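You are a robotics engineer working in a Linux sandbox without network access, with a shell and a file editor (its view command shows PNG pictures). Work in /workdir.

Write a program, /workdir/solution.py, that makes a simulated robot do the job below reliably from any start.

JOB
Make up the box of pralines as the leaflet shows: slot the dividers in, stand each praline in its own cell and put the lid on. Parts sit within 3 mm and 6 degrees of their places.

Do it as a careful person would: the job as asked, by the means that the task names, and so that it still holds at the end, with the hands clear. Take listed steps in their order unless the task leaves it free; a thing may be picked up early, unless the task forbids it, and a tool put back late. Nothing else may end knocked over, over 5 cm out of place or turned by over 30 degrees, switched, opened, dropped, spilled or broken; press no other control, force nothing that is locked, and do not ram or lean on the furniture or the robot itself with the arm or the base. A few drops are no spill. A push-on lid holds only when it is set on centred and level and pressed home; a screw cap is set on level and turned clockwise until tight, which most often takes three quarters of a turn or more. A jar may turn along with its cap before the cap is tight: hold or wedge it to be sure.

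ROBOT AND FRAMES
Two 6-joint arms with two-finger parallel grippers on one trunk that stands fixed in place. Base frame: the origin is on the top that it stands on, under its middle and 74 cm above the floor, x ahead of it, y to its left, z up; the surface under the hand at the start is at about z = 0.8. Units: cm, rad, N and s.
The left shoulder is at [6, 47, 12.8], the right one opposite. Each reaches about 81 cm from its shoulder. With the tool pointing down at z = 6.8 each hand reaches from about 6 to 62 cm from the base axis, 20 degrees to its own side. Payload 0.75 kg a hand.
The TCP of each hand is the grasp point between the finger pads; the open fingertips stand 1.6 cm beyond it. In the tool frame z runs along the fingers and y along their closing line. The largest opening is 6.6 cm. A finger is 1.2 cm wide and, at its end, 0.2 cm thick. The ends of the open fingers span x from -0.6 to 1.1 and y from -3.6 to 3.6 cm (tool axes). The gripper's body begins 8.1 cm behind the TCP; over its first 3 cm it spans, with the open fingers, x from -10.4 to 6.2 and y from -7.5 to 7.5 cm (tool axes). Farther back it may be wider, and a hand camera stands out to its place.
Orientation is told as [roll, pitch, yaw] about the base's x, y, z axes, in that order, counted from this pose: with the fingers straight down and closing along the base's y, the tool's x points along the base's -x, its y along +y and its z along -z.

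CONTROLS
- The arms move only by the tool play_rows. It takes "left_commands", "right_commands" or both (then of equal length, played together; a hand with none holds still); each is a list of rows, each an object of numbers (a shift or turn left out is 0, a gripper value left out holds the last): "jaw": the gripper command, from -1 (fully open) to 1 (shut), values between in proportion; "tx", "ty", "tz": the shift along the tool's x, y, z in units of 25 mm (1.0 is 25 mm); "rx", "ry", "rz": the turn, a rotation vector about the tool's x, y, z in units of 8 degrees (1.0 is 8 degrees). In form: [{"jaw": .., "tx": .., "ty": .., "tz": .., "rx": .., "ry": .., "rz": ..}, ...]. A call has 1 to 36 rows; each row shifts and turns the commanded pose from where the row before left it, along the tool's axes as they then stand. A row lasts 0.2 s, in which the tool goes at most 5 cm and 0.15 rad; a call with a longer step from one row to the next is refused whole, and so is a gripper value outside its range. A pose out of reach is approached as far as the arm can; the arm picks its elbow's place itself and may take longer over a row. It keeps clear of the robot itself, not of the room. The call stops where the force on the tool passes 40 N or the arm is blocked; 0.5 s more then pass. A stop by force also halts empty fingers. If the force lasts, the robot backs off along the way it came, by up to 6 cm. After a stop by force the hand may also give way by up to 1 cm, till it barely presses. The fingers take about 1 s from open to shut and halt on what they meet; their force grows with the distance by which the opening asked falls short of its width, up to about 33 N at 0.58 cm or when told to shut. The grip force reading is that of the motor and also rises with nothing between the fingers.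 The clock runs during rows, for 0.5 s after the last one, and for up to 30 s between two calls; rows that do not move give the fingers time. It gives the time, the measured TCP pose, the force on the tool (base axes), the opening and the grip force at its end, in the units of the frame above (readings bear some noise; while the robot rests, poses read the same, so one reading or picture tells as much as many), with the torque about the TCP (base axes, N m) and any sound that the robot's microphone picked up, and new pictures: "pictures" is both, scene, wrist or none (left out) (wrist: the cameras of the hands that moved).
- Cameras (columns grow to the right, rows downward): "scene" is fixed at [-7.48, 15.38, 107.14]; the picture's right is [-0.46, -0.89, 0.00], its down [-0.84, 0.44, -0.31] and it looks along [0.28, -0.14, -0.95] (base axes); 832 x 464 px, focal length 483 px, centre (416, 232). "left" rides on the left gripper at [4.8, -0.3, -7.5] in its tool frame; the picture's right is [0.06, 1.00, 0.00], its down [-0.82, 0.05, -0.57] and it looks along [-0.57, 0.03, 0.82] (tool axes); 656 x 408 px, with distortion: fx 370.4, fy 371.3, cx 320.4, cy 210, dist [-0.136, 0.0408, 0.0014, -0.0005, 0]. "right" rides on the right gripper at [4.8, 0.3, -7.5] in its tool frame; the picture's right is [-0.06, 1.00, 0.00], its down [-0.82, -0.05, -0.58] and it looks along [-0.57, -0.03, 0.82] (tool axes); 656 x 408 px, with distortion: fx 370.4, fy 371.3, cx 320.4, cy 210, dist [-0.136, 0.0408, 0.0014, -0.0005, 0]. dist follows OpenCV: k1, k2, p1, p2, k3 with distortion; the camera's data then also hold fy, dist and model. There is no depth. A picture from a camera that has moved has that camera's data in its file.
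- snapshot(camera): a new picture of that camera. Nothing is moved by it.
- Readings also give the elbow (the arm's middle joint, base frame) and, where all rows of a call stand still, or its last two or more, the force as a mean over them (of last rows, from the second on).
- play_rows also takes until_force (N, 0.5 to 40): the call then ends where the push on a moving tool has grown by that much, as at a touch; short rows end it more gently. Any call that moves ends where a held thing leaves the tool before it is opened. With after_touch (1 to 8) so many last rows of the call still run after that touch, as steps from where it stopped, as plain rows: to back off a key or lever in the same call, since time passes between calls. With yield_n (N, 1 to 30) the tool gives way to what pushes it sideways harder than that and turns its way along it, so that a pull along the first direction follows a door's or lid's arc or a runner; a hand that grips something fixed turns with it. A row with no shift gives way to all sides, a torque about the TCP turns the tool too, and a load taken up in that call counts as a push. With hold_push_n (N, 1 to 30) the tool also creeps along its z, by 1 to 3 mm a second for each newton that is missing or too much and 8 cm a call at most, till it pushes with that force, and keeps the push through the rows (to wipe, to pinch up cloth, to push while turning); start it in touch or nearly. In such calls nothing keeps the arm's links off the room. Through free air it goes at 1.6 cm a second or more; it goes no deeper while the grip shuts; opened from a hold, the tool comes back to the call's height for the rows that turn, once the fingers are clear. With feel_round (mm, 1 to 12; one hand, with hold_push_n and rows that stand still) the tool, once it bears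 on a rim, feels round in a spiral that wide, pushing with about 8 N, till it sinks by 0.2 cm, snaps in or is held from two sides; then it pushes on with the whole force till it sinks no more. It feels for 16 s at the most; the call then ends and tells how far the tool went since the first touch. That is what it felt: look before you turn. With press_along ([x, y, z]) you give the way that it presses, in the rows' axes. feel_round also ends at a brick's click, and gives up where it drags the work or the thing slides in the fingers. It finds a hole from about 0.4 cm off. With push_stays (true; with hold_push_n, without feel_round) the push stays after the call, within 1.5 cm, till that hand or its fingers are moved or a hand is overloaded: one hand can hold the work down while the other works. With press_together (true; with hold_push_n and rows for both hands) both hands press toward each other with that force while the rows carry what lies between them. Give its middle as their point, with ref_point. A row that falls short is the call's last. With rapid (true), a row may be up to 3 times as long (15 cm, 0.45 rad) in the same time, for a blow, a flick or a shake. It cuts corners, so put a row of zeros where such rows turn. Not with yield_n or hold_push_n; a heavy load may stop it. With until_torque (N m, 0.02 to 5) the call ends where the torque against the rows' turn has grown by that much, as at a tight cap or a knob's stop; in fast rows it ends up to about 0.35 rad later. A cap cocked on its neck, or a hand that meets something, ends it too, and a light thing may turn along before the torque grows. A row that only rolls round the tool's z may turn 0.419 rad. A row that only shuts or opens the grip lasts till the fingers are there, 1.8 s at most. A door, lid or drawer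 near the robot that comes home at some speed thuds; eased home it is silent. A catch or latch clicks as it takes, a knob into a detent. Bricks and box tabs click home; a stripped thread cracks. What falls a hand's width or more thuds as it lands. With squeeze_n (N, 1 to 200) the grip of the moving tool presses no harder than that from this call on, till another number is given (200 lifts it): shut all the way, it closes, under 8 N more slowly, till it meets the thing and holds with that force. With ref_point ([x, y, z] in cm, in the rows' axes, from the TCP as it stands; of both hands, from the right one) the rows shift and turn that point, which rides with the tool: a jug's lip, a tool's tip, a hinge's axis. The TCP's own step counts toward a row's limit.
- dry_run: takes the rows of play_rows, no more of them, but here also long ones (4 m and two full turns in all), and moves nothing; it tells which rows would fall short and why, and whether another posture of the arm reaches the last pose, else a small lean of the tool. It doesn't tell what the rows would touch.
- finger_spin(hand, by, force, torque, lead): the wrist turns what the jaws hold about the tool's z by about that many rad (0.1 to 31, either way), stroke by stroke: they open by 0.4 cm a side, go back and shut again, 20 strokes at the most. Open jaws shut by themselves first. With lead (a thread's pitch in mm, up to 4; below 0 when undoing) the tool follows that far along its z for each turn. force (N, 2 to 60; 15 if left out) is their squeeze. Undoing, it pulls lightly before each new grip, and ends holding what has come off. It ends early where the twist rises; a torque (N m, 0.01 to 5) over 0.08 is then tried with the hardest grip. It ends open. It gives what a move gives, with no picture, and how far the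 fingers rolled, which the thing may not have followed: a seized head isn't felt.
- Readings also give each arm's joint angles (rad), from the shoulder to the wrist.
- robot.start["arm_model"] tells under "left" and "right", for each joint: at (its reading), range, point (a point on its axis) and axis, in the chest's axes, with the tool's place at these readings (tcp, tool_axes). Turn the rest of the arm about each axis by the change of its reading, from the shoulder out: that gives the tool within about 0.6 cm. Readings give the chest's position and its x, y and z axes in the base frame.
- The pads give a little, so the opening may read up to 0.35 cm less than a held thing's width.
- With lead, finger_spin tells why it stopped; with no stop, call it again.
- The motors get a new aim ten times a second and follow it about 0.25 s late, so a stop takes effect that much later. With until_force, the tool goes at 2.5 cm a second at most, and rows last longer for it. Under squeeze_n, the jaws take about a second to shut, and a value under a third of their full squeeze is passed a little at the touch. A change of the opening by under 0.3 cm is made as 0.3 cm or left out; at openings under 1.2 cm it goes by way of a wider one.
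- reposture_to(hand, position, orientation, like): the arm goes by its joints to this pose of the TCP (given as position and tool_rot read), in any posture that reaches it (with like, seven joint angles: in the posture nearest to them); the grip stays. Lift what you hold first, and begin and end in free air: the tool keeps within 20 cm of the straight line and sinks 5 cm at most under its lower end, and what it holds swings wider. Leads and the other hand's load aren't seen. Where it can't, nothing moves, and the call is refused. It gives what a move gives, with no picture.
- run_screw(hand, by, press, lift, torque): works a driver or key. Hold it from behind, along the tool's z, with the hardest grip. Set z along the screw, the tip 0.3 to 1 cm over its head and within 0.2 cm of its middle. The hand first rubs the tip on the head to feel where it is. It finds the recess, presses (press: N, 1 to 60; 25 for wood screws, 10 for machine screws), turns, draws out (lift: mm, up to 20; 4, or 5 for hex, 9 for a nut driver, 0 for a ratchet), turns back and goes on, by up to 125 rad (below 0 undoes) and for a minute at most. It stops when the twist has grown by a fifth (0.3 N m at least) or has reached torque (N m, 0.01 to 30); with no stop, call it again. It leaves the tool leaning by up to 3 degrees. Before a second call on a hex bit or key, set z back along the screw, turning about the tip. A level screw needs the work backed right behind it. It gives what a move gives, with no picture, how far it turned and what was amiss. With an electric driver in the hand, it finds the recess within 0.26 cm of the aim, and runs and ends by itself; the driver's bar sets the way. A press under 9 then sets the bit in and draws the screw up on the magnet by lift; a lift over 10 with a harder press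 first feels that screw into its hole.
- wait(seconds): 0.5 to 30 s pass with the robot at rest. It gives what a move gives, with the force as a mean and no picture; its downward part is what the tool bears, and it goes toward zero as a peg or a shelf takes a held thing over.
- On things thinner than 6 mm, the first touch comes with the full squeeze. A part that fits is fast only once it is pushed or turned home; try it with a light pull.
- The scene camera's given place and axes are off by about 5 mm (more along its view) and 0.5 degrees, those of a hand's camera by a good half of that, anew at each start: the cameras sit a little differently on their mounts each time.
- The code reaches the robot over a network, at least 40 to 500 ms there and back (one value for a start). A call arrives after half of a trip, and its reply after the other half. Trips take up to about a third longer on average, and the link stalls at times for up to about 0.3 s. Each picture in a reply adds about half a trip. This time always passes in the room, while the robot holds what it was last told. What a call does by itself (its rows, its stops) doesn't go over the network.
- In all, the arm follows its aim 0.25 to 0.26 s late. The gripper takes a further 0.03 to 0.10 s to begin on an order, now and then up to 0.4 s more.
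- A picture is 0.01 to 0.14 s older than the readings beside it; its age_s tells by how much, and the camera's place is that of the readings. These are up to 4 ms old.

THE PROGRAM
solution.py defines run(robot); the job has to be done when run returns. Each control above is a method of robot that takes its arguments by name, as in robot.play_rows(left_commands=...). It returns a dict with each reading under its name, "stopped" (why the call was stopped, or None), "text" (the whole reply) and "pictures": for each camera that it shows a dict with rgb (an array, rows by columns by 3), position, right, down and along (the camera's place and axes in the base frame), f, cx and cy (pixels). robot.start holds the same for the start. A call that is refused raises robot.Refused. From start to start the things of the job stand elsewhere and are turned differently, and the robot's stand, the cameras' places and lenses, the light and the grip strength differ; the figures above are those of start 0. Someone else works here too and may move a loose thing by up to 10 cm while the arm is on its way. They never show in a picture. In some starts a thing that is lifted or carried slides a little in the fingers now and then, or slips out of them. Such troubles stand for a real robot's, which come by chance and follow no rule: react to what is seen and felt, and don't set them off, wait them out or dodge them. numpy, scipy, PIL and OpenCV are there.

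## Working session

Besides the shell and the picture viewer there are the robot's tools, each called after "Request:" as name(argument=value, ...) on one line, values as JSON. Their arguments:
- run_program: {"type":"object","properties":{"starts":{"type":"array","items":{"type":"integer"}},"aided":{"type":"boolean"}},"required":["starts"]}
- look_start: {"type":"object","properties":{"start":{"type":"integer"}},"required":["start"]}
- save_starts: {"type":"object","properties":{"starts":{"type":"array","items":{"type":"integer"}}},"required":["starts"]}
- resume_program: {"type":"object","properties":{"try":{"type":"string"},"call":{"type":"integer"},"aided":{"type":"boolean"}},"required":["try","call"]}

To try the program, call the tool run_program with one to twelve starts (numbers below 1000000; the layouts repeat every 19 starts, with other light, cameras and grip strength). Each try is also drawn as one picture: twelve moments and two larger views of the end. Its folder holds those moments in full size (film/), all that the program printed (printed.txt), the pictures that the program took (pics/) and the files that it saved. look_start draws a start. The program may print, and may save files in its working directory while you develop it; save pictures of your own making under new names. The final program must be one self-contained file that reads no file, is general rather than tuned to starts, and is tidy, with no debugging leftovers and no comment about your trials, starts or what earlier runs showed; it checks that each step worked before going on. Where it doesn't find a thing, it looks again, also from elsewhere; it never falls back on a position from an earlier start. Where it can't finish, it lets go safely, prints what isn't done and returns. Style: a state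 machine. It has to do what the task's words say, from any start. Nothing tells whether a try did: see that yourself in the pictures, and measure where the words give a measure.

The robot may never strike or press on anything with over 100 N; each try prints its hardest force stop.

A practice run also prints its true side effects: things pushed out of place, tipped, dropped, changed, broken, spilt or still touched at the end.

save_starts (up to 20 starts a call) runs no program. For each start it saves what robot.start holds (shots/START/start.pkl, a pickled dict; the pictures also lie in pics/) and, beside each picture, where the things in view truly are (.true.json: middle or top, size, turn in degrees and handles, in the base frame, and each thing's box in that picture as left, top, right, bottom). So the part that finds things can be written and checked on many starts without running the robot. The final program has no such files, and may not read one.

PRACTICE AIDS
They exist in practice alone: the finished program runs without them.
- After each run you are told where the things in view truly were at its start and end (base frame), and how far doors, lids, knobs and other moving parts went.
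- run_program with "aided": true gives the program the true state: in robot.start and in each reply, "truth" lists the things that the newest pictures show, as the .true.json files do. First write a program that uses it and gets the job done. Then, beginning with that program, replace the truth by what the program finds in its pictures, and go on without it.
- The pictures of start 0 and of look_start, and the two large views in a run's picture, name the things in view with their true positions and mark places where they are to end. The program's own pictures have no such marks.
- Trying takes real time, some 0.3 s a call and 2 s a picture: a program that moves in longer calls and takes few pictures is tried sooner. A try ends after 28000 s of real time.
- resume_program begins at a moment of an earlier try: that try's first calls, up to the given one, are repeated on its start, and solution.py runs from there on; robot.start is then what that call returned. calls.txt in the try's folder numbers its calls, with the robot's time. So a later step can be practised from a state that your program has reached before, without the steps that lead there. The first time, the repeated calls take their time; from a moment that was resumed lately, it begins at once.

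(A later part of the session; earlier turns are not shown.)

Request:
run_program(starts=[57011,76000,76001,76017,57002,57007,57008,57009,57010,57012])

```text
start 57011: the program ran to its end; ended at 1624 s after 675 calls; force stops 0; side effects: none; picture: runs/036_start57011/film.png
truly, at the start (base frame, cm): long divider middle [20.9, 36.0, 1.7], turned -90.0 degrees; long divider middle [23.7, 36.0, 1.7], turned -90.0 degrees; short divider middle [26.5, 36.0, 1.7], turned -90.0 degrees; short divider middle [29.3, 36.0, 1.7], turned -90.0 degrees; short divider middle [32.1, 36.0, 1.7], turned -90.0 degrees; dark praline middle [43.1, 6.2, 1.2], turned -36.0 degrees; dark praline middle [29.1, -10.0, 2.6], turned -3.0 degrees; dark praline middle [13.9, -23.1, 1.2], turned -167.0 degrees; dark praline middle [30.2, -23.2, 2.6], turned 36.0 degrees; cherry praline middle [49.7, 3.9, 1.3], turned 18.0 degrees; cherry praline middle [31.5, -36.2, 1.3], turned -45.0 degrees; cherry praline middle [47.0, -21.4, 1.4], turned -18.0 degrees; cherry praline middle [45.9, -32.3, 1.3], turned -178.0 degrees; pistachio praline middle [42.1, 21.9, 1.2], turned -12.0 degrees; pistachio praline middle [37.9, -2.4, 1.2], turned 14.0 degrees; layered praline middle [47.1, -11.3, 1.2], turned -17.0 degrees
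truly, at the end (base frame, cm): long divider middle [33.0, 9.9, 2.1], turned -90.0 degrees; long divider middle [29.0, 9.9, 2.1], turned -90.0 degrees; short divider middle [30.9, 5.9, 2.1], turned 0.0 degrees; short divider middle [30.9, 9.9, 2.1], turned 0.0 degrees; short divider middle [30.9, 13.9, 2.1], turned 0.0 degrees; dark praline middle [26.9, 15.8, 2.4], turned -38.0 degrees; dark praline middle [31.0, 11.9, 2.4], turned 27.0 degrees; dark praline middle [31.1, 8.0, 2.4], turned 163.0 degrees; dark praline middle [35.1, 4.0, 2.4], turned 39.0 degrees; cherry praline middle [35.0, 16.0, 2.5], turned 3.0 degrees; cherry praline middle [26.9, 3.9, 2.5], turned -3.0 degrees; cherry praline middle [30.8, 16.0, 2.5], turned -179.0 degrees; cherry praline middle [31.0, 3.9, 2.5], turned -148.0 degrees; pistachio praline middle [26.9, 11.9, 2.4], turned 28.0 degrees; pistachio praline middle [35.0, 8.0, 2.4], turned -33.0 degrees; layered praline middle [34.8, 11.9, 2.4], turned 91.0 degrees

start 76000: the program ran to its end; ended at 1547 s after 589 calls; force stops 0; side effects: none; picture: runs/036_start76000/film.png
truly, at the start (base frame, cm): long divider middle [20.9, 31.0, 1.7], turned -90.0 degrees; long divider middle [23.7, 31.0, 1.7], turned -90.0 degrees; short divider middle [26.5, 31.0, 1.7], turned -90.0 degrees; short divider middle [29.3, 31.0, 1.7], turned -90.0 degrees; short divider middle [32.1, 31.0, 1.7], turned -90.0 degrees; dark praline middle [13.5, -9.5, 1.2], turned 8.0 degrees; dark praline middle [36.5, -27.0, 2.6], turned -129.0 degrees; dark praline middle [39.9, -42.5, 1.2], turned -64.0 degrees; dark praline middle [16.5, -14.7, 1.2], turned -20.0 degrees; cherry praline middle [19.0, -22.3, 1.3], turned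 -70.0 degrees; cherry praline middle [48.6, 0.2, 1.3], turned -151.0 degrees; cherry praline middle [16.0, -0.1, 1.3], turned 27.0 degrees; cherry praline middle [35.2, -36.3, 2.7], turned 89.0 degrees; pistachio praline middle [17.4, 9.4, 1.2], turned -39.0 degrees; pistachio praline middle [14.3, -31.7, 1.2], turned 60.0 degrees; layered praline middle [25.1, -23.9, 2.6], turned -87.0 degrees
truly, at the end (base frame, cm): long divider middle [33.0, 4.9, 2.1], turned -90.0 degrees; long divider middle [29.0, 4.9, 2.1], turned -90.0 degrees; short divider middle [31.0, 1.0, 2.1], turned 0.0 degrees; short divider middle [31.0, 4.9, 2.1], turned 0.0 degrees; short divider middle [31.0, 8.9, 2.1], turned 0.0 degrees; dark praline middle [27.0, 10.9, 2.4], turned -39.0 degrees; dark praline middle [31.1, 6.9, 2.4], turned -118.0 degrees; dark praline middle [35.0, -1.1, 2.4], turned -21.0 degrees; dark praline middle [31.0, 3.0, 2.4], turned -49.0 degrees; cherry praline middle [30.9, -1.1, 2.5], turned -24.0 degrees; cherry praline middle [31.0, 11.0, 2.5], turned -154.0 degrees; cherry praline middle [34.9, 11.1, 2.5], turned 59.0 degrees; cherry praline middle [26.9, -1.1, 2.5], turned 120.0 degrees; pistachio praline middle [26.9, 6.8, 2.4], turned -12.0 degrees; pistachio praline middle [34.9, 2.9, 2.4], turned -49.0 degrees; layered praline middle [35.2, 6.9, 2.4], turned -90.0 degrees

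start 76001: the program ran to its end; ended at 1525 s after 653 calls; force stops 0; side effects: none; picture: runs/036_start76001/film.png
truly, at the start (base frame, cm): long divider middle [10.9, 26.0, 1.7], turned -90.0 degrees; long divider middle [13.7, 26.0, 1.7], turned -90.0 degrees; short divider middle [16.5, 26.0, 1.7], turned -90.0 degrees; short divider middle [19.3, 26.0, 1.7], turned -90.0 degrees; short divider middle [22.1, 26.0, 1.7], turned -90.0 degrees; dark praline middle [36.3, -1.3, 1.2], turned -9.0 degrees; dark praline middle [6.1, -9.8, 1.2], turned 120.0 degrees; dark praline middle [24.8, -22.0, 2.6], turned 162.0 degrees; dark praline middle [35.2, -40.3, 1.2], turned -82.0 degrees; cherry praline middle [17.0, -34.1, 2.7], turned -167.0 degrees; cherry praline middle [39.0, -7.0, 1.3], turned -176.0 degrees; cherry praline middle [9.2, -28.2, 1.3], turned -84.0 degrees; cherry praline middle [33.6, -17.7, 1.3], turned 120.0 degrees; pistachio praline middle [39.1, -23.4, 1.2], turned 131.0 degrees; pistachio praline middle [6.8, -16.7, 1.2], turned 10.0 degrees; layered praline middle [1.8, -23.1, 1.2], turned -84.0 degrees
truly, at the end (base frame, cm): long divider middle [22.9, 0.0, 2.1], turned -90.0 degrees; long divider middle [18.9, 0.0, 2.1], turned -90.0 degrees; short divider middle [20.9, -4.0, 2.1], turned 0.0 degrees; short divider middle [20.9, 0.0, 2.1], turned 0.0 degrees; short divider middle [21.0, 4.0, 2.1], turned 0.0 degrees; dark praline middle [21.1, -2.0, 2.4], turned -22.0 degrees; dark praline middle [16.9, 5.9, 2.4], turned -149.0 degrees; dark praline middle [25.1, -6.0, 2.4], turned 147.0 degrees; dark praline middle [20.9, 1.9, 2.4], turned -58.0 degrees; cherry praline middle [21.0, 6.0, 2.5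], turned -175.0 degrees; cherry praline middle [17.0, -6.2, 2.5], turned -131.0 degrees; cherry praline middle [20.9, -6.1, 2.5], turned 154.0 degrees; cherry praline middle [24.8, 5.9, 2.5], turned 154.0 degrees; pistachio praline middle [25.1, -2.0, 2.4], turned 159.0 degrees; pistachio praline middle [17.1, 2.0, 2.4], turned 86.0 degrees; layered praline middle [25.0, 2.1, 2.4], turned -90.0 degrees

start 76017: the program ran to its end; ended at 1777 s after 686 calls; force stops 0; side effects: none; picture: runs/036_start76017/film.png
truly, at the start (base frame, cm): long divider middle [20.9, 21.0, 1.7], turned -90.0 degrees; long divider middle [23.7, 21.0, 1.7], turned -90.0 degrees; short divider middle [26.5, 21.0, 1.7], turned -90.0 degrees; short divider middle [29.3, 21.0, 1.7], turned -90.0 degrees; short divider middle [32.1, 21.0, 1.7], turned -90.0 degrees; dark praline middle [19.0, -22.2, 1.2], turned 19.0 degrees; dark praline middle [34.8, -48.7, 1.2], turned 77.0 degrees; dark praline middle [43.3, -50.9, 1.2], turned -57.0 degrees; dark praline middle [46.1, -42.0, 1.2], turned 8.0 degrees; cherry praline middle [11.8, -21.4, 1.3], turned -111.0 degrees; cherry praline middle [42.2, -18.4, 1.3], turned 144.0 degrees; cherry praline middle [40.9, -40.5, 2.7], turned 50.0 degrees; pistachio praline middle [18.1, -35.3, 1.2], turned 41.0 degrees; pistachio praline middle [19.5, -15.4, 1.2], turned -32.0 degrees; layered praline middle [34.5, -30.1, 2.6], turned 103.0 degrees; layered praline middle [32.8, -25.2, 2.6], turned 152.0 degrees
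truly, at the end (base frame, cm): long divider middle [33.0, -5.0, 2.1], turned -90.0 degrees; long divider middle [29.0, -5.0, 2.1], turned -90.0 degrees; short divider middle [31.0, -9.0, 2.1], turned 0.0 degrees; short divider middle [31.0, -5.0, 2.1], turned 0.0 degrees; short divider middle [31.1, -1.0, 2.1], turned 0.0 degrees; dark praline middle [27.0, 1.1, 2.4], turned 59.0 degrees; dark praline middle [31.1, -3.1, 2.4], turned -161.0 degrees; dark praline middle [35.0, -11.1, 2.4], turned 0.0 degrees; dark praline middle [31.0, -7.1, 2.4], turned 50.0 degrees; cherry praline middle [31.0, -11.0, 2.5], turned -143.0 degrees; cherry praline middle [26.9, -11.1, 2.5], turned 179.0 degrees; cherry praline middle [31.0, 1.0, 2.5], turned 29.0 degrees; cherry praline middle [35.2, 1.0, 2.5], turned 82.0 degrees; pistachio praline middle [27.0, -3.0, 2.4], turned 55.0 degrees; pistachio praline middle [35.1, -7.1, 2.4], turned -46.0 degrees; layered praline middle [27.0, -6.9, 2.4], turned 179.0 degrees

start 57002: the program ran to its end; ended at 1923 s after 823 calls; force stops 0; side effects: none; picture: runs/036_start57002/film.png
truly, at the start (base frame, cm): long divider middle [20.9, 36.0, 1.7], turned -90.0 degrees; long divider middle [23.7, 36.0, 1.7], turned -90.0 degrees; short divider middle [26.5, 36.0, 1.7], turned -90.0 degrees; short divider middle [29.3, 36.0, 1.7], turned -90.0 degrees; short divider middle [32.1, 36.0, 1.7], turned -90.0 degrees; dark praline middle [49.1, 1.4, 1.2], turned -140.0 degrees; dark praline middle [42.7, -35.0, 1.2], turned 162.0 degrees; dark praline middle [43.4, -9.4, 1.2], turned 29.0 degrees; dark praline middle [35.5, -26.6, 2.6], turned 141.0 degrees; cherry praline middle [35.4, -14.7, 2.7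], turned 142.0 degrees; cherry praline middle [19.2, -9.7, 1.3], turned -171.0 degrees; cherry praline middle [12.3, -5.3, 1.3], turned 55.0 degrees; cherry praline middle [12.5, -17.6, 1.3], turned -17.0 degrees; pistachio praline middle [32.0, -6.8, 2.6], turned 147.0 degrees; pistachio praline middle [18.9, -21.5, 1.2], turned 102.0 degrees; layered praline middle [43.9, -2.4, 1.2], turned 8.0 degrees
truly, at the end (base frame, cm): long divider middle [33.0, 10.0, 2.1], turned -91.0 degrees; long divider middle [29.0, 10.0, 2.1], turned -91.0 degrees; short divider middle [30.9, 6.0, 2.1], turned -1.0 degrees; short divider middle [31.0, 9.9, 2.1], turned -1.0 degrees; short divider middle [31.1, 13.9, 2.1], turned -1.0 degrees; dark praline middle [27.1, 16.0, 2.4], turned -153.0 degrees; dark praline middle [31.2, 11.9, 2.4], turned 88.0 degrees; dark praline middle [35.1, 3.9, 2.4], turned 75.0 degrees; dark praline middle [31.1, 8.0, 2.4], turned 158.0 degrees; cherry praline middle [26.8, 3.9, 2.5], turned 142.0 degrees; cherry praline middle [30.9, 3.9, 2.5], turned -124.0 degrees; cherry praline middle [35.0, 15.9, 2.5], turned 0.0 degrees; cherry praline middle [31.1, 16.1, 2.5], turned -1.0 degrees; pistachio praline middle [35.1, 7.8, 2.4], turned 137.0 degrees; pistachio praline middle [27.1, 11.9, 2.4], turned 145.0 degrees; layered praline middle [35.1, 11.9, 2.4], turned 0.0 degrees

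start 57007: the program ran to its end; ended at 1708 s after 664 calls; force stops 0; side effects: none; picture: runs/036_start57007/film.png
truly, at the start (base frame, cm): long divider middle [20.9, 36.0, 1.7], turned -90.0 degrees; long divider middle [23.7, 36.0, 1.7], turned -90.0 degrees; short divider middle [26.5, 36.0, 1.7], turned -90.0 degrees; short divider middle [29.3, 36.0, 1.7], turned -90.0 degrees; short divider middle [32.1, 36.0, 1.7], turned -90.0 degrees; dark praline middle [42.6, -7.5, 1.7], turned 79.0 degrees; dark praline middle [28.8, -15.9, 2.6], turned 122.0 degrees; dark praline middle [18.7, -15.2, 1.2], turned 120.0 degrees; dark praline middle [48.1, -9.1, 1.2], turned 143.0 degrees; cherry praline middle [49.4, -17.0, 1.3], turned 123.0 degrees; cherry praline middle [44.6, -27.0, 1.3], turned -25.0 degrees; cherry praline middle [21.6, -9.6, 2.7], turned -12.0 degrees; cherry praline middle [36.9, -23.0, 2.7], turned 177.0 degrees; pistachio praline middle [43.3, -1.9, 1.2], turned 38.0 degrees; pistachio praline middle [36.9, -15.4, 2.6], turned -105.0 degrees; layered praline middle [42.3, 8.5, 1.2], turned -166.0 degrees
truly, at the end (base frame, cm): long divider middle [33.0, 10.1, 2.1], turned -90.0 degrees; long divider middle [29.0, 10.1, 2.1], turned -90.0 degrees; short divider middle [31.0, 6.0, 2.1], turned 0.0 degrees; short divider middle [31.0, 10.1, 2.1], turned 0.0 degrees; short divider middle [30.9, 14.0, 2.1], turned 0.0 degrees; dark praline middle [30.9, 12.1, 2.4], turned 101.0 degrees; dark praline middle [35.0, 4.0, 2.4], turned 118.0 degrees; dark praline middle [26.9, 16.1, 2.4], turned -158.0 degrees; dark praline middle [31.1, 8.1, 2.4], turned 153.0 degrees; cherry praline middle [35.0, 16.2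, 2.5], turned 121.0 degrees; cherry praline middle [31.1, 4.1, 2.5], turned -11.0 degrees; cherry praline middle [30.9, 16.2, 2.5], turned 22.0 degrees; cherry praline middle [27.0, 3.9, 2.5], turned -172.0 degrees; pistachio praline middle [27.1, 11.9, 2.4], turned 51.0 degrees; pistachio praline middle [35.1, 8.1, 2.4], turned -104.0 degrees; layered praline middle [27.0, 8.0, 2.4], turned 90.0 degrees

start 57008: the program ran to its end; ended at 1899 s after 651 calls; force stops 0; side effects: none; picture: runs/036_start57008/film.png
truly, at the start (base frame, cm): long divider middle [20.9, 36.0, 1.7], turned -90.0 degrees; long divider middle [23.7, 36.0, 1.7], turned -90.0 degrees; short divider middle [26.5, 36.0, 1.7], turned -90.0 degrees; short divider middle [29.3, 36.0, 1.7], turned -90.0 degrees; short divider middle [32.1, 36.0, 1.7], turned -90.0 degrees; dark praline middle [43.7, -29.3, 1.2], turned 152.0 degrees; dark praline middle [42.0, 5.1, 1.2], turned -66.0 degrees; dark praline middle [15.4, -30.4, 1.2], turned 120.0 degrees; dark praline middle [14.7, -12.5, 1.2], turned -47.0 degrees; cherry praline middle [46.4, -1.3, 1.3], turned -169.0 degrees; cherry praline middle [34.8, -21.6, 2.7], turned -37.0 degrees; cherry praline middle [20.1, -2.9, 1.3], turned 114.0 degrees; cherry praline middle [42.8, -6.2, 1.3], turned -27.0 degrees; pistachio praline middle [42.4, -13.0, 1.2], turned 174.0 degrees; pistachio praline middle [23.2, -24.3, 2.6], turned -108.0 degrees; layered praline middle [29.6, -18.7, 2.6], turned -93.0 degrees
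truly, at the end (base frame, cm): long divider middle [33.1, 10.1, 2.1], turned -90.0 degrees; long divider middle [29.1, 10.1, 2.1], turned -90.0 degrees; short divider middle [31.1, 6.1, 2.1], turned 0.0 degrees; short divider middle [31.1, 10.0, 2.1], turned 0.0 degrees; short divider middle [31.1, 14.1, 2.1], turned 0.0 degrees; dark praline middle [39.6, -5.1, 1.4], turned 124.0 degrees; dark praline middle [27.1, 16.0, 2.4], turned -94.0 degrees; dark praline middle [35.2, 4.1, 2.4], turned 75.0 degrees; dark praline middle [31.2, 8.1, 2.4], turned 55.0 degrees; cherry praline middle [46.4, -1.3, 1.3], turned -169.0 degrees; cherry praline middle [34.8, -21.6, 2.7], turned -37.0 degrees; cherry praline middle [20.1, -2.9, 1.3], turned 114.0 degrees; cherry praline middle [42.8, -6.2, 1.3], turned -27.0 degrees; pistachio praline middle [42.4, -13.0, 1.2], turned 174.0 degrees; pistachio praline middle [23.2, -24.3, 2.6], turned -108.0 degrees; layered praline middle [29.6, -18.7, 2.6], turned -93.0 degrees

start 57009: the program ran to its end; ended at 2322 s after 1011 calls; force stops 0; side effects: none; picture: runs/036_start57009/film.png
truly, at the start (base frame, cm): long divider middle [20.9, 36.0, 1.7], turned -90.0 degrees; long divider middle [23.7, 36.0, 1.7], turned -90.0 degrees; short divider middle [26.5, 36.0, 1.7], turned -90.0 degrees; short divider middle [29.3, 36.0, 1.7], turned -90.0 degrees; short divider middle [32.1, 36.0, 1.7], turned -90.0 degrees; dark praline middle [46.2, 9.8, 1.2], turned 78.0 degrees; dark praline middle [43.0, -29.1, 1.2], turned 59.0 degrees; dark praline middle [18.9, -21.6, 1.2], turned 97.0 degrees; dark praline middle [31.0, -12.9, 2.6], turned 112.0 degrees; cherry praline middle [20.0, 14.2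, 1.3], turned -4.0 degrees; cherry praline middle [42.8, -5.8, 1.3], turned -38.0 degrees; cherry praline middle [24.3, -2.0, 1.3], turned 99.0 degrees; cherry praline middle [29.2, -21.1, 2.7], turned -27.0 degrees; pistachio praline middle [24.6, -8.7, 2.6], turned -134.0 degrees; pistachio praline middle [49.9, -5.8, 1.2], turned -62.0 degrees; layered praline middle [36.9, -20.8, 2.6], turned 131.0 degrees
truly, at the end (base frame, cm): long divider middle [33.0, 10.0, 2.1], turned -90.0 degrees; long divider middle [29.0, 9.9, 2.1], turned -90.0 degrees; short divider middle [31.0, 5.9, 2.1], turned 0.0 degrees; short divider middle [31.0, 10.0, 2.1], turned 0.0 degrees; short divider middle [31.0, 14.0, 2.1], turned 0.0 degrees; dark praline middle [27.0, 16.0, 2.4], turned 92.0 degrees; dark praline middle [31.0, 8.0, 2.4], turned 101.0 degrees; dark praline middle [31.0, 12.0, 2.4], turned 127.0 degrees; dark praline middle [35.1, 4.0, 2.4], turned 111.0 degrees; cherry praline middle [35.0, 16.0, 2.5], turned -34.0 degrees; cherry praline middle [31.1, 16.0, 2.5], turned 51.0 degrees; cherry praline middle [31.1, 3.9, 2.5], turned 83.0 degrees; cherry praline middle [27.0, 3.9, 2.5], turned -29.0 degrees; pistachio praline middle [27.0, 11.9, 2.4], turned -107.0 degrees; pistachio praline middle [35.2, 8.1, 2.4], turned -37.0 degrees; layered praline middle [27.0, 8.0, 2.4], turned -180.0 degrees

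start 57010: the program ran to its end; ended at 1581 s after 658 calls; force stops 0; side effects: none; picture: runs/036_start57010/film.png
truly, at the start (base frame, cm): long divider middle [20.9, 36.0, 1.7], turned -90.0 degrees; long divider middle [23.7, 36.0, 1.7], turned -90.0 degrees; short divider middle [26.5, 36.0, 1.7], turned -90.0 degrees; short divider middle [29.3, 36.0, 1.7], turned -90.0 degrees; short divider middle [32.1, 36.0, 1.7], turned -90.0 degrees; dark praline middle [23.2, -2.7, 1.2], turned -116.0 degrees; dark praline middle [48.2, -2.9, 1.2], turned -10.0 degrees; dark praline middle [32.4, -16.2, 2.6], turned -61.0 degrees; cherry praline middle [43.2, 20.8, 1.3], turned -29.0 degrees; cherry praline middle [16.1, -3.6, 1.3], turned 146.0 degrees; cherry praline middle [14.6, -18.9, 1.3], turned 93.0 degrees; cherry praline middle [33.0, -36.7, 1.3], turned -11.0 degrees; pistachio praline middle [35.9, -24.0, 2.6], turned -42.0 degrees; pistachio praline middle [18.4, -33.8, 1.2], turned 27.0 degrees; layered praline middle [19.1, -16.4, 1.2], turned -48.0 degrees; layered praline middle [29.9, -8.8, 2.6], turned 108.0 degrees
truly, at the end (base frame, cm): long divider middle [33.0, 10.0, 2.1], turned -90.0 degrees; long divider middle [29.0, 10.0, 2.1], turned -90.0 degrees; short divider middle [31.0, 6.1, 2.1], turned 0.0 degrees; short divider middle [30.9, 10.0, 2.1], turned 0.0 degrees; short divider middle [31.0, 14.0, 2.1], turned 0.0 degrees; dark praline middle [26.9, 16.0, 2.4], turned -27.0 degrees; dark praline middle [31.0, 12.0, 2.4], turned 0.0 degrees; dark praline middle [35.0, 4.1, 2.4], turned 3.0 degrees; dark praline middle [31.0, 8.0, 2.4], turned -62.0 degrees; cherry praline middle [31.0, 16.1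, 2.5], turned -44.0 degrees; cherry praline middle [34.9, 16.1, 2.5], turned -173.0 degrees; cherry praline middle [30.9, 3.9, 2.5], turned 60.0 degrees; cherry praline middle [26.9, 4.0, 2.5], turned 5.0 degrees; pistachio praline middle [35.0, 8.1, 2.4], turned -41.0 degrees; pistachio praline middle [26.9, 11.9, 2.4], turned -160.0 degrees; layered praline middle [35.0, 11.9, 2.4], turned 0.0 degrees

start 57012: the program ran to its end; ended at 1380 s after 558 calls; force stops 0; side effects: none; picture: runs/036_start57012/film.png
truly, at the start (base frame, cm): long divider middle [20.9, 36.0, 1.7], turned -90.0 degrees; long divider middle [23.7, 36.0, 1.7], turned -90.0 degrees; short divider middle [26.5, 36.0, 1.7], turned -90.0 degrees; short divider middle [29.3, 36.0, 1.7], turned -90.0 degrees; short divider middle [32.1, 36.0, 1.7], turned -90.0 degrees; dark praline middle [16.4, -29.3, 1.2], turned -166.0 degrees; dark praline middle [43.5, -31.6, 1.2], turned -105.0 degrees; dark praline middle [30.3, -19.9, 2.6], turned -174.0 degrees; cherry praline middle [43.7, -5.0, 1.3], turned 177.0 degrees; cherry praline middle [13.3, -9.4, 1.3], turned -4.0 degrees; cherry praline middle [13.5, -16.5, 1.3], turned 90.0 degrees; pistachio praline middle [48.8, -16.8, 1.2], turned 12.0 degrees; pistachio praline middle [45.8, -23.6, 1.2], turned 158.0 degrees; layered praline middle [41.3, 2.9, 1.2], turned -53.0 degrees; layered praline middle [22.8, -32.9, 1.2], turned 92.0 degrees; clear box lid middle [47.1, 44.6, 2.7], turned -111.0 degrees
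truly, at the end (base frame, cm): long divider middle [33.0, 9.9, 2.1], turned -90.0 degrees; long divider middle [29.0, 9.9, 2.1], turned -90.0 degrees; short divider middle [31.1, 6.0, 2.1], turned 0.0 degrees; short divider middle [31.0, 9.9, 2.1], turned 0.0 degrees; short divider middle [31.0, 13.9, 2.1], turned 0.0 degrees; dark praline middle [35.1, 3.9, 2.4], turned 180.0 degrees; dark praline middle [27.0, 15.8, 2.4], turned -139.0 degrees; dark praline middle [31.1, 11.9, 2.4], turned -51.0 degrees; dark praline middle [31.1, 8.0, 2.4], turned -173.0 degrees; cherry praline middle [27.0, 3.8, 2.5], turned -172.0 degrees; cherry praline middle [34.9, 15.9, 2.5], turned -167.0 degrees; cherry praline middle [31.1, 3.8, 2.5], turned -33.0 degrees; cherry praline middle [30.9, 15.9, 2.5], turned 133.0 degrees; pistachio praline middle [27.1, 12.0, 2.4], turned 23.0 degrees; pistachio praline middle [35.2, 8.0, 2.4], turned 141.0 degrees; layered praline middle [35.1, 11.9, 2.4], turned 0.0 degrees
```

```bash
cd /workdir && for d in runs/036*; do echo $d; grep -E "^Setback|^Not done|made up|VALUE" $d/printed.txt | cut -c1-150 | uniq -c; done; grep -vE "^STATE|approach|locate" runs/036_start57008/printed.txt | awk '/CELL/{n++} n>=3' | cut -c1-210 | head -60
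```

```text
runs/036_start57002
      2 Setback: the divider did not go into its slots
      1 Setback: the right arm was stopped: stopped in row 8 (right hand): the held thing left the tool; the commanded pose is now the measured one
      1 Setback: the dark praline slipped out of the fingers
      1 The box is made up.
runs/036_start57007
      1 Setback: the dark praline has moved
      1 The box is made up.
runs/036_start57008
      1 Setback: the dark praline is not where it was
      1 Setback: the right arm was stopped: stopped in row 17 (right hand): the held thing left the tool; the commanded pose is now the measured one
      1 Setback: the dark praline slipped out of the fingers
      2 Setback: the dark praline is not where it was
      1 Setback: a dark praline is out of reach
      1 Setback: no dark praline is in sight
      1 Setback: the dark praline is not where it was
      1 Setback: a dark praline is out of reach
      2 Setback: no dark praline is in sight
      4 Setback: the dark praline is not where it was
      1 Setback: no dark praline is in sight
      1 Setback: the dark praline is not where it was
      2 Setback: no dark praline is in sight
      4 Setback: the dark praline is not where it was
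      1 Setback: no dark praline is in sight
      1 Not done: pralines not in their cells: 9; lid not on: 1
runs/036_start57009
      3 Setback: the divider did not go into its slots
      1 Setback: the layered praline is not where it was
      1 Not done: pralines not in their cells: 1; lid not on: 1
runs/036_start57010
      1 Setback: a dark praline is out of reach
      2 Setback: no dark praline is in sight
      1 The box is made up.
runs/036_start57011
      1 The box is made up.
runs/036_start57012
      1 The box is made up.
runs/036_start76000
      1 The box is made up.
runs/036_start76001
      1 Setback: the divider did not go into its slots
      1 The box is made up.
runs/036_start76017
      1 Setback: the divider did not go into its slots
      1 The box is made up.
  CELL dark praline (0.0, -2.0) 78 6.8 [-2.34  0.22  1.91  0.    0.    0.  ] [6.8  7.69 1.93]
  centre left 0.75 2.2 2.1
  CELL dark praline (0.0, -2.0) 82 6.35 [0.4  1.25 1.73 0.   0.   0.  ] [6.35 6.63 1.44]
  confirm 83 [('da', -2.9, array([ 14.61, -15.67,   2.6 ]), 127)]
  expected [ 14.28 -14.61   2.5 ]
Setback: the dark praline is not where it was
  confirm 87 [('da', 10.8, array([ 43.56, -29.29,   1.17]), 0)]
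  expected [ 43.14 -29.77   1.14]
  plan right 5.54 None [17.    6.    1.14] open 4.79 [0.05] [array([-0.  , -0.  , -8.44]), array([-0.  , -0.  , 11.66])]
  before 90 10.8 [ 0.06  0.12 -0.08 -0.    0.03 -0.  ]
  grip 2.67 3.3 tips 0.91
Setback: the right arm was stopped: stopped in row 17 (right hand): the held thing left the tool; the commanded pose is now the measured one
Setback: the dark praline slipped out of the fingers
things [('la', 48, array([ 14., -23.])), ('li', 48, array([53., 40.])), ('pi', 35, array([ 23., -24.])), ('la', 29, array([ 30., -19.])), ('pi', 23, array([ 42., -13.])), ('ch', 16, array([ 35., -21.])), ('ch',
  confirm 102 [('la', 3.7, array([28.72,  2.74,  3.65]), 0), ('la', 2.4, array([23.29,  6.8 ,  2.46]), 0), ('la', 1.7, array([39.17,  9.37,  1.14]), 0), ('la', 3.4, array([26.07, 10.88,  2.16]), 0), ('da', 2.7,
  AUDIT dark praline (4.0, -6.0) 102 6.07 [0.42 0.38 0.39 0.   0.   0.  ] [6.07 6.63 2.4 ]
  AUDIT dark praline (-4.0, 6.0) 102 3.67 [ 0.29 -1.98  1.19  0.    0.    0.  ] [3.67 4.51 3.99]
  AUDIT dark praline (0.0, -2.0) 102 6.54 [0.71 0.37 0.64 0.   0.   0.  ] [6.54 7.42 2.32]
  CELL dark praline (-4.0, 6.0) 107 6.49 [-0.16 -0.3   1.02  0.    0.    0.  ] [6.49 6.97 1.8 ]
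  confirm 108 [('da', 1.4, array([ 27.88, -56.22,   0.76]), 79)]
  expected [ 28.35 -56.21   1.13]
Setback: the dark praline is not where it was
  confirm 112 [('da', 0.6, array([  9.34, -65.01,   2.59]), 75)]
  expected [  9.33 -65.78   2.54]
Setback: the dark praline is not where it was
  unreachable [ 10.21 -52.48   2.54] 2.52
Setback: a dark praline is out of reach
Setback: no dark praline is in sight
things [('la', 61, array([ 14., -23.])), ('li', 55, array([53., 40.])), ('pi', 37, array([ 23., -24.])), ('la', 30, array([ 30., -18.])), ('pi', 28, array([ 42., -13.])), ('ch', 15, array([ 35., -22.])), ('ch',
  confirm 127 [('la', 4.0, array([28.69,  2.73,  3.68]), 0), ('la', 1.5, array([39.2 ,  8.49,  1.04]), 0), ('la', 3.0, array([23.3 ,  8.05,  2.41]), 0), ('la', 3.7, array([26.09, 10.5 ,  2.58]), 0), ('da', 4.0,
  AUDIT dark praline (4.0, -6.0) 127 6.01 [0.31 0.38 0.39 0.   0.   0.  ] [6.01 6.42 2.68]
  AUDIT dark praline (-4.0, 6.0) 127 3.61 [-0.09 -0.87  0.22  0.    0.    0.  ] [3.61 4.46 3.62]
  AUDIT dark praline (0.0, -2.0) 127 6.58 [0.75 0.45 0.47 0.   0.   0.  ] [6.58 7.37 2.63]
  confirm 130 [('da', 1.5, array([ 30.85, -56.09,   3.06]), 70)]
  expected [ 30.67 -55.74   2.55]
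Setback: the dark praline is not where it was
  unreachable [  7.31 -58.8    2.55] 2.43
Setback: a dark praline is out of reach
Setback: no dark praline is in sight
things [('la', 61, array([ 14., -23.])), ('li', 48, array([53., 40.])), ('pi', 42, array([ 23., -24.])), ('la', 34, array([ 30., -19.])), ('pi', 24, array([ 42., -13.])), ('ch', 15, array([ 35., -21.])), ('ch',
  confirm 145 [('la', 3.5, array([28.21,  2.39,  4.45]), 0), ('la', 1.3, array([39.11,  9.76,  1.05]), 0), ('la', 3.8, array([26.05, 11.01,  2.22]), 0), ('la', 4.2, array([25.77,  2.98,  4.23]), 0), ('la', 3.3,
  AUDIT dark praline (4.0, -6.0) 145 6.07 [0.34 0.3  0.41 0.   0.   0.  ] [6.07 6.68 2.31]
  AUDIT dark praline (-4.0, 6.0) 145 3.7 [ 0.14 -2.36  1.45  0.    0.    0.  ] [3.7  4.49 3.55]
  AUDIT dark praline (0.0, -2.0) 145 6.52 [0.78 0.53 0.38 0.   0.   0.  ] [6.52 7.26 2.33]
  CELL dark praline (-4.0, 6.0) 150 6.49 [-0.26 -0.45  1.16  0.    0.    0.  ] [6.49 7.03 2.42]
Setback: no dark praline is in sight
things [('la', 52, array([ 14., -23.])), ('li', 48, array([53., 40.])), ('la', 45, array([ 30., -18.])), ('pi', 41, array([ 23., -24.])), ('pi', 26, array([ 42., -13.])), ('ch', 16, array([ 35., -22.])), ('ch',
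  confirm 162 [('la', 3.9, array([28.3 ,  2.78,  3.5 ]), 0), ('la', 2.5, array([38.44,  9.12,  1.74]), 0), ('la', 2.6, array([23.35,  7.19,  2.91]), 0), ('da', 3.7, array([29.42, 14.35,  4.47]), 141), ('da', 3.
  AUDIT dark praline (4.0, -6.0) 162 5.99 [0.26 0.27 0.66 0.   0.   0.  ] [5.99 6.27 2.13]
  AUDIT dark praline (-4.0, 6.0) 162 3.55 [ 0.33 -1.94  1.18  0.    0.    0.  ] [3.55 4.38 3.92]
  AUDIT dark praline (0.0, -2.0) 162 6.38 [0.71 0.3  0.62 0.   0.   0.  ] [6.38 7.23 2.73]
  confirm 165 [('da', 1.5, array([ 41.93, -56.14,   1.42]), 86)]
  expected [ 42.4  -55.59   2.54]
Setback: the dark praline is not where it was
  confirm 169 [('la', 5.0, array([ 26.6 , -58.63,   2.85]), 18), ('da', 1.0, array([ 31.65, -58.48,   2.79]), 71)]
  expected [ 31.94 -58.75   1.14]
Setback: the dark praline is not where it was
  confirm 173 [('da', 1.4, array([ 34.43, -63.33,   2.39]), 74)]
  expected [ 33.96 -63.89   2.54]
Setback: the dark praline is not where it was
```

```bash
cd /workdir && cat tools/dev.py; sed -n 1,278p src/35_pralines.py
```

```text
import sys,glob,pickle,time,os
sys.path.insert(0,'/workdir/tools')
for _p in sorted(glob.glob('/workdir/src/[0-9]*.py')):
    exec(compile(open(_p).read(),_p,'exec'))
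from mont import mont
np.set_printoptions(suppress=True,linewidth=220,precision=2)
class FakeRobot:
    def __init__(s,st): s.start=st
def survey(n):
    st,rk,log=pickle.load(open(f'/workdir/runs/005_start{n}/log.pkl','rb'));rb=FakeRobot(st)
    arms={c:Arm(rb,c) for c in('left','right')};pics=[]
    for l in log:
        a=arms.get(l['cam'])
        if a:a.read(l['read'])
        p=Picture(l['pic'],a);p.tag=l['tag'];p.truth=l['truth'];pics.append(p)
    return st,rk,arms,pics
def bgr(pic,g=.7): return np.ascontiguousarray((255*(np.clip(pic.rgb[...,::-1],0,255)/255.)**g).astype(np.uint8))
def dots(im,uv,col=(0,255,0),s=1,r=1):
    for u in uv: cv2.circle(im,tuple(np.round(((u+.5)*s-.5)*8).astype(int)),int(r*8),col,-1,cv2.LINE_AA,3)
    return im
def overlay(pic,shape,pose,s=1):
    im=cv2.resize(bgr(pic),None,fx=s,fy=s,interpolation=cv2.INTER_CUBIC)
    P,D=shape.visible_edges(pic,pose,.2)
    return dots(im,pic.project(apply(pose,P)),s=s,r=.8)[::-1,::-1].copy()
def load(run):
    """pictures of a run, lazily"""
    d=glob.glob(f'/workdir/runs/{run}')[0];st,log=pickle.load(open(d+'/log.pkl','rb'));rb=FakeRobot(st)
    files=sorted(glob.glob(d+'/pics/*.png'),key=lambda f:int(os.path.basename(f).split('_')[0]));files=[f for f in files if not os.path.basename(f).startswith('000')]
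    import copy
    arms={c:Arm(rb,c) for c in('left','right')}
    def get(i,final=False):
        l=log[i];rgb=cv2.imread(files[i])[...,::-1].copy();assert int(rgb.sum())==l['sum'],(files[i],len(files),len(log))
        a=None
        if l['cam']!='scene':
            a=copy.copy(arms[l['cam']]);m=[x for x in log if x['cam']==l['cam']][-1] if final else l
            a.joints=l['joints'];a.opening=l['opening'];a.joint_errors=m['errors'];a.mount=m['mount']
        p=Picture(dict(l['data'],rgb=rgb),a);p.tag=l['tag'];p.truth=l['truth'];p.extra=l['extra'];p.index=i
        if 'anchor' in l: p.box,p.correction=l['anchor']
        return p
    return st,log,get
def show(run,idx,cols=3,scale=.8,out='/workdir/v/a.png',box=None,g=.8):
    st,log,get=load(run);ims=[]
    for i in idx:
        p=get(i);im=bgr(p,g);im=im[::-1,::-1] if p.arm else im
        if box: im=im[box[1]:box[3],box[0]:box[2]]
        ims.append(np.ascontiguousarray(im))
    mont(ims,out,cols=cols,scale=scale,labels=[f"{i} {log[i]['tag']}" for i in idx])
# ---------------------------------------------------------------- pralines

SLAB = 1.4  # the height of the marble slab
UPRIGHT = 0.12  # the largest tilt that counts as standing


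class Body:
    """A convex body from a profile of (radius, height, whether that ring shows as a line), its origin half way up.

    lines are further edges that show from above. Steps in tone under faint count for little.
    Red foil mirrors its surroundings at its rim; there its true outline shows as a small step in red.
    """

    def __init__(self, sides, profile, faint, lines=(), foil=False):
        radii, heights, marked = np.array(profile, float).T
        self.radius, self.height, self.faint, self.foil = radii.max(), heights.max(), faint, foil
        angles = 2 * np.pi * (np.arange(sides) + 0.5) / sides
        ring = np.c_[np.cos(angles), np.sin(angles), np.zeros(sides)] / np.cos(np.pi / sides)
        corners = radii[:, None, None] * ring + (heights - self.height / 2)[:, None, None] * UP
        around, upward = np.roll(corners, -1, 1) - corners, np.diff(corners, axis=0)
        walls = unit(np.cross(around[:-1], upward))
        faces = np.concatenate([np.tile(-UP, (1, sides, 1)), walls, np.tile(UP, (1, sides, 1))])
        edges = [(corners[i, j], around[i, j], faces[i, j], faces[i + 1, j], marked[i])
                 for i, j in np.ndindex(around.shape[:2])]
        edges += [(corners[i, j], upward[i, j], walls[i, j], walls[i, j - 1], 0)
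                  for i, j in np.ndindex(upward.shape[:2])]
        edges += [(start, end - start, UP, UP, 1) for start, end in np.array(lines)]
        pieces = []
        for start, along, *rest in edges:
            count = max(1, round(np.linalg.norm(along) / 0.25))
            pieces += [(start + along * (k + 0.5) / count, along / count, *rest) for k in range(count)]
        self.points, self.steps, self.one_face, self.other_face, self.marked = map(np.array, zip(*pieces))
        self.corners = corners.reshape(-1, 3)

    def rest_height(self, pose):
        """How high the middle is over the lowest point."""
        return -(self.corners @ pose[2, :3]).min()

    def width(self, pose, direction):
        return np.ptp(self.corners @ (direction @ pose[:3, :3]))

    def visible(self, poses, eye):
        """For many poses: the indices of the pose and of each piece of edge that shows from a place."""
        eyes = np.einsum("nij,ni->nj", poses[:, :3, :3], eye - poses[:, :3, 3])
        one, other = (eyes @ face.T > (face * self.points).sum(1) for face in (self.one_face, self.other_face))
        return np.nonzero((one != other) | (one & (self.marked > 0)))


@dataclass(eq=False)
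class Kind:
    """A kind of loose thing. It stands out by contrast or more in the blend mix of log red, green and blue,
    and colours bounds its log ratios of red to green and of green to blue."""
    name: str
    body: Body
    grip_height: float
    mix: tuple
    contrast: float
    colours: tuple
    least_merit: float = 3.0
    squeeze: float = 2.5

    @property
    def seat_height(self):
        """How high its middle is when it is in its place."""
        return FLOOR + self.body.height / 2 + LID_HEIGHT * (self is LID)

    def has_colour(self, logs):
        ratios, (low, high) = -np.diff(logs, axis=-1), np.transpose(self.colours)
        return ((ratios > low) & (ratios < high)).all(-1)


DARK = Kind(
    "dark praline",
    Body(32, [(1.39, 0, 1), (1.38, 1.25, 0), (1.18, 1.79, 0), (0.92, 2.09, 1), (0.73, 2.18, 1), (0.46, 2.27, 0)], 0.3),
    grip_height=1.05, mix=(1, -1.7, 0), contrast=0.3, colours=((0.08, 0.95), (-0.25, 0.7)))
CHERRY = Kind(
    "cherry praline",
    Body(32, [(1.0, 0, 1), (1.4, 0.51, 0), (1.4, 1.58, 0), (0.99, 2.2, 0), (0.33, 2.49, 0)], 0.7, foil=True),
    grip_height=1.1, mix=(1, -1, 0), contrast=0.6, colours=((1.1, 4), (-0.6, 0.4)), least_merit=1.8)
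PISTACHIO = Kind(
    "pistachio praline",
    Body(32, [(1.17, 0, 1), (1.38, 0.27, 0), (1.38, 1.96, 1), (1.09, 2.25, 1)], 0.2),
    grip_height=1.4, mix=(-1, 2, -1), contrast=0.2, colours=((-0.4, 0), (0.5, 1.6)))
LAYERED = Kind(
    "layered praline",
    Body(4, [(1.17, 0, 1), (1.17, 0.85, 1), (1.17, 1.43, 1), (1.17, 2.28, 1)], 0.25),
    grip_height=1.3, mix=(0.3, 1, -1.02), contrast=0.05, colours=((0, 0.3), (0.13, 0.52)))
PRALINES = [DARK, CHERRY, PISTACHIO, LAYERED]  # in the leaflet's order
ROUND = PRALINES[:3]
PATTERN = {(PITCH * (1 - row), PITCH * (1.5 - column)): kind
           for row, kinds in enumerate([(CHERRY, LAYERED, PISTACHIO, DARK),
                                        (CHERRY, DARK, DARK, CHERRY),
                                        (DARK, PISTACHIO, LAYERED, CHERRY)]) for column, kind in enumerate(kinds)}

ON_TOP = (0, 0)  # the cell of the lid
LID_HEIGHT = 3.15
LID_OUTLINE = np.concatenate([lattice((9.3, 3.1), (7.3, 3.65), (0, 1)) - z * UP for z in (1.1, 1.1 + LID_HEIGHT)])
RIBBON = [[(2.2 * end, side, -1.135), (9 * end, side, -1.135)] for end in (1, -1) for side in (0.39, -0.39)]
RIBBON += [[(9 * end, -0.39, -1.135), (9 * end, 0.39, -1.135)] for end in (1, -1)]
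LID = Kind(
    "lid",
    Body(24, [(1.08, 0, 0), (1.52, 0.72, 0), (1.58, 1.3, 0), (1.43, 1.75, 0), (1.02, 2.27, 0)], 0.5, RIBBON),
    grip_height=0.55, mix=(0.5, 0.5, -1), contrast=0.25, colours=((0.05, 0.7), (0.55, 2)), least_merit=4.0, squeeze=9.0)


@dataclass(eq=False)
class Thing:
    """A praline, or the lid by its bow, with the pose of its middle and how sure the sighting is."""
    kind: Kind
    pose: np.ndarray
    merit: float = 0.0
    ray: tuple = (0, 0, -1)

    @property
    def place(self):
        return self.pose[:3, 3]

    def on_ray(self, height):
        """The place at a height on the ray along which it was seen."""
        return self.place + np.array(self.ray) * (height - self.place[2]) / min(self.ray[2], -0.2)

    def colour_share(self, pictures):
        """How much of its middle has the colour of its kind."""
        middle = self.place + lattice((0.6, 0.3), (0.6, 0.3), (0, 1))[None]
        colours = [cv2.remap(picture.rgb, picture.pixels(middle).astype(np.float32), None, cv2.INTER_LINEAR)
                   for picture in pictures]
        return self.kind.has_colour(np.log(np.array(colours) + 4)).mean()


def spot_blobs(picture, kinds, height):
    """The things that show as blobs of about 3 cm in their kind's colour, as if they were at a height."""
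    rgb, seen = picture.from_above(height)
    logs = np.log(rgb + 4)
    middles = cv2.GaussianBlur(logs, (0, 0), 0.45 / MAP_STEP)
    seen = cv2.erode(seen.astype(np.uint8), np.ones((3, 3), np.uint8)) > 0
    ring = [np.round(2.4 / MAP_STEP * np.array([np.cos(a), np.sin(a)])).astype(int) for a in np.arange(10) * np.pi / 5]
    blobs = []
    for kind in kinds:
        outer = np.where(seen, middles @ np.float32(kind.mix), 99)
        inner = np.where(seen, cv2.GaussianBlur(logs @ np.float32(kind.mix), (0, 0), 0.75 / MAP_STEP), np.float32(-99))
        peaks = inner == cv2.dilate(inner, np.ones((9, 9), np.uint8))
        for peak in np.argwhere(peaks & seen & kind.has_colour(middles)):
            around = np.sort(outer[tuple(np.clip(peak + ring, 0, np.array(seen.shape) - 1).T)])
            strength = (inner[tuple(peak)] - around[-4]) / kind.contrast
            if strength > 1:
                place = MAP[tuple(peak)] + height * UP
                blobs.append(Thing(kind, shift(*place), strength, unit(place - picture.pose[:3, 3])))
    return blobs


def colour_steps(picture, pixels, normals, reach, body):
    """The offset of the nearest clear step in colour along each normal, and how clear it is (0 to 1)."""
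    steps = np.arange(-reach - 2, reach + 2.1, dtype=np.float32)
    where = pixels.astype(np.float32)[:, None] + steps[:, None] * normals.astype(np.float32)[:, None]
    profile = np.concatenate([cv2.remap(picture.tones, part, None, cv2.INTER_LINEAR, borderMode=cv2.BORDER_REPLICATE)
                              for part in np.array_split(where, len(where) // 30000 + 1)])
    change = profile[:, 2:] - profile[:, :-2]
    if body.foil and reach < 6:
        change *= 0.07 * (profile[:, 2:] + profile[:, :-2])
        change[..., 0] *= np.interp(profile[:, 1:-1, 1] / profile[:, 1:-1, 0], (0.5, 0.65), (0.4, 4.5))
    rise = np.sqrt(np.einsum("nsc,nsc->ns", change, change))
    before, peak, after = rise[:, :-2], rise[:, 1:-1], rise[:, 2:]
    clarity = (peak >= after) * (peak > before) * np.maximum(peak - 0.35 * body.faint, 0) / (peak + 0.7 * body.faint)
    best = np.arange(len(pixels)), (clarity * np.exp(-0.5 * (steps[2:-2] / reach) ** 2)).argmax(1)
    vertex = 0.5 * (before[best] - after[best]) / np.minimum(before[best] - 2 * peak[best] + after[best], -1e-6)
    return steps[2:-2][best[1]] + np.clip(vertex, -0.5, 0.5), clarity[best]


def shows_over_walls(picture, places):
    """Whether places are not hidden by the walls of the cells."""
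    if picture.box is None:
        return True
    points, eye = (apply(invert(picture.box), part) for part in (places, picture.pose[:3, 3]))
    to_rim = (eye - points) * (RIM - points[:, 2:]) / (eye[2] - points[:, 2:])
    in_cell = wrap(points[:, :2] - [0, PITCH / 2], PITCH) + to_rim[:, :2]
    return (points[:, 2] > RIM) | (np.abs(points[:, :2]) > (6, 8)).any(1) | (np.abs(in_cell) < PITCH / 2 - 0.2).all(1)


def by_trial(trials, parts):
    """Rows of values sorted into one line for each trial, filled up with zeros."""
    tables = []
    for trial, part in zip(trials, parts):
        column = np.arange(len(trial)) - np.searchsorted(trial, trial)
        tables.append(np.zeros((trial[-1] + 1, column.max() + 1) + part.shape[1:]))
        tables[-1][trial, column] = part
    return np.concatenate(tables, 1)


def fit_body(pictures, body, poses, leeway, reaches=(8, 8, 6, 4, 3, 2)):
    """Fit many trial poses at once, each within a leeway along and about the base's axes; give poses and scores."""
    poses, count = np.array(poses), len(pictures)
    prior = np.diag(np.r_[leeway, np.full(3 * count, 0.07)] ** -2)
    moved = np.zeros((len(poses), len(prior)))
    for reach in reaches:
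        trials, views = [], []
        for k, picture in enumerate(pictures):
            camera, own = picture.pose, slice(6 + 3 * k, 9 + 3 * k)
            trial, piece = body.visible(poses, camera[:3, 3])
            turns = poses[trial, :3, :3]
            arms, steps = (np.einsum("nij,nj->ni", turns, part[piece]) for part in (body.points, body.steps))
            rays = arms + poses[trial, :3, 3] + moved[trial, own] - camera[:3, 3]
            seen = rays @ camera[:3, :3]
            pixels, normals = picture.edge_normals(seen, steps @ camera[:3, :3])
            across = np.cross(unit(rays), steps)
            jacobian = np.zeros((len(trial), len(prior)))
            jacobian[:, :3] = jacobian[:, own] = unit(across) * picture.focal[0] / seen[:, 2:]
            jacobian[:, 3:6] = np.cross(arms, jacobian[:, :3])
            length = np.linalg.norm(across, axis=1) * sample(picture.clear, pixels)
            length *= shows_over_walls(picture, arms + poses[trial, :3, 3])
            trials.append(trial)
            views.append((jacobian, length, *colour_steps(picture, pixels, normals, reach, body)))
        jacobian, length, misses, clarity = (by_trial(trials, parts) for parts in zip(*views))
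        left = misses
        for _ in range(2):
            weights = 4 * length * clarity / (1 + (left / (0.35 * reach)) ** 2)
            weighted = (jacobian * weights[..., None]).swapaxes(1, 2)
            pull = weighted @ misses[..., None] - (moved @ prior)[..., None]
            change = np.linalg.solve(weighted @ jacobian + prior, pull)
            left = misses - (jacobian @ change)[..., 0]
        moved += change[..., 0]
        poses[:, :3, :3] = Rotation.from_rotvec(change[:, 3:6, 0]).as_matrix() @ poses[:, :3, :3]
        poses[:, :3, 3] += change[:, :3, 0]
    return poses, (length * (clarity * np.exp(-0.5 * (left / 0.9) ** 2) - 0.3)).sum(1) / count


def tilt_of(pose):
    return np.arccos(np.clip(pose[..., 2, 2], -1, 1))


def attitudes(kind, rough=False):
    """Turns that cover the ways in which a kind may lie."""
    if kind is LID:
        tilts = (0,) if rough else (0, 0.15, -0.15)
        turns = [(k * np.pi / 36, tilt) for tilt in tilts for k in range(0, 36, 1 + rough)]
    elif kind in ROUND:
        turns = [(2.4 * k, np.arccos(1 - k / 60)) for k in range(0, 121, 12 if rough else 1)]
    else:
        turns = [(k * np.pi / 22, tilt) for tilt, yaws in ((0, 11), (np.pi / 2, 22)) for k in range(yaws)][::1 + rough]
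    return np.array([turn(z=yaw) @ turn(y=tilt) for yaw, tilt in turns])


def stood_up(pose):
    return shift(*pose[:3, 3]) @ turn(z=bearing(pose[:3, 1]) - np.pi / 2)


def fit_from_afar(picture, blob, places):
    """The upright pose near one of some places that best fits the outline of a blob, and its score."""
    turns = attitudes(blob.kind)[{LID: slice(None), LAYERED: slice(0, 11, 3)}.get(blob.kind, slice(0, 1))]
    starts = np.concatenate([shift(*place) @ turns for place in places])
    reach = round(170 / np.linalg.norm(blob.place - picture.pose[:3, 3]))
    reaches = [max(2, int(reach * share)) for share in (1, 1, 0.7, 0.45, 0.3)]
    poses, scores = fit_body([picture], blob.kind.body, starts, (0.5, 0.5, 0.1, 0.1, 0.1, 0.1), reaches)
    return stood_up(poses[scores.argmax()]), scores.max()


def search_body(pictures, kind, places):
    """The thing of a kind that lies near one of some places; in doubt it stands upright."""
    body, turns, rough, leeway = kind.body, attitudes(kind), attitudes(kind, True), (1, 1, 0.25, 0.06, 0.06, 0.1)
    starts = []
    for place in places:
        trials = [shift(*(place + offset)) @ rough for offset in lattice((0.45, 0.45), (0.45, 0.45), (0, 1))]
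        poses, scores = fit_body(pictures, body, np.concatenate(trials), leeway)
        starts += [poses[np.argsort(-scores)[:10]], shift(*poses[scores.argmax(), :3, 3]) @ turns]
    poses, scores = fit_body(pictures, body, np.concatenate(starts), leeway)
    best = poses[np.argsort(-scores)[:5]]
    upright, free = (refine_body(pictures, kind, group, (1, 1, 0.2, lean, lean, 0.1))
                     for group, lean in (([stood_up(pose) for pose in best], 0.002), (best, 0.06)))
    STATE["rival"] = upright.merit, free.merit, np.degrees(tilt_of(free.pose))  #D
    tilted = tilt_of(free.pose) > (0.07 if kind is LID else UPRIGHT)
    return free if tilted and free.merit > 1.08 * upright.merit + 0.3 else upright


def refine_body(pictures, kind, poses, leeway, span=0.15):
    """The best fit from a few poses, each tried with shifts of up to span along the axes in which it is free."""
    shifts = [shift(*offset) for offset in lattice(*((span * (free > 0.2), 0.15) for free in leeway[:3]))]
    starts = [step @ pose for pose in poses for step in shifts]
    poses, scores = fit_body(pictures, kind.body, starts, leeway, (6, 5, 4, 3, 2))
    return Thing(kind, poses[scores.argmax()], scores.max())
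```

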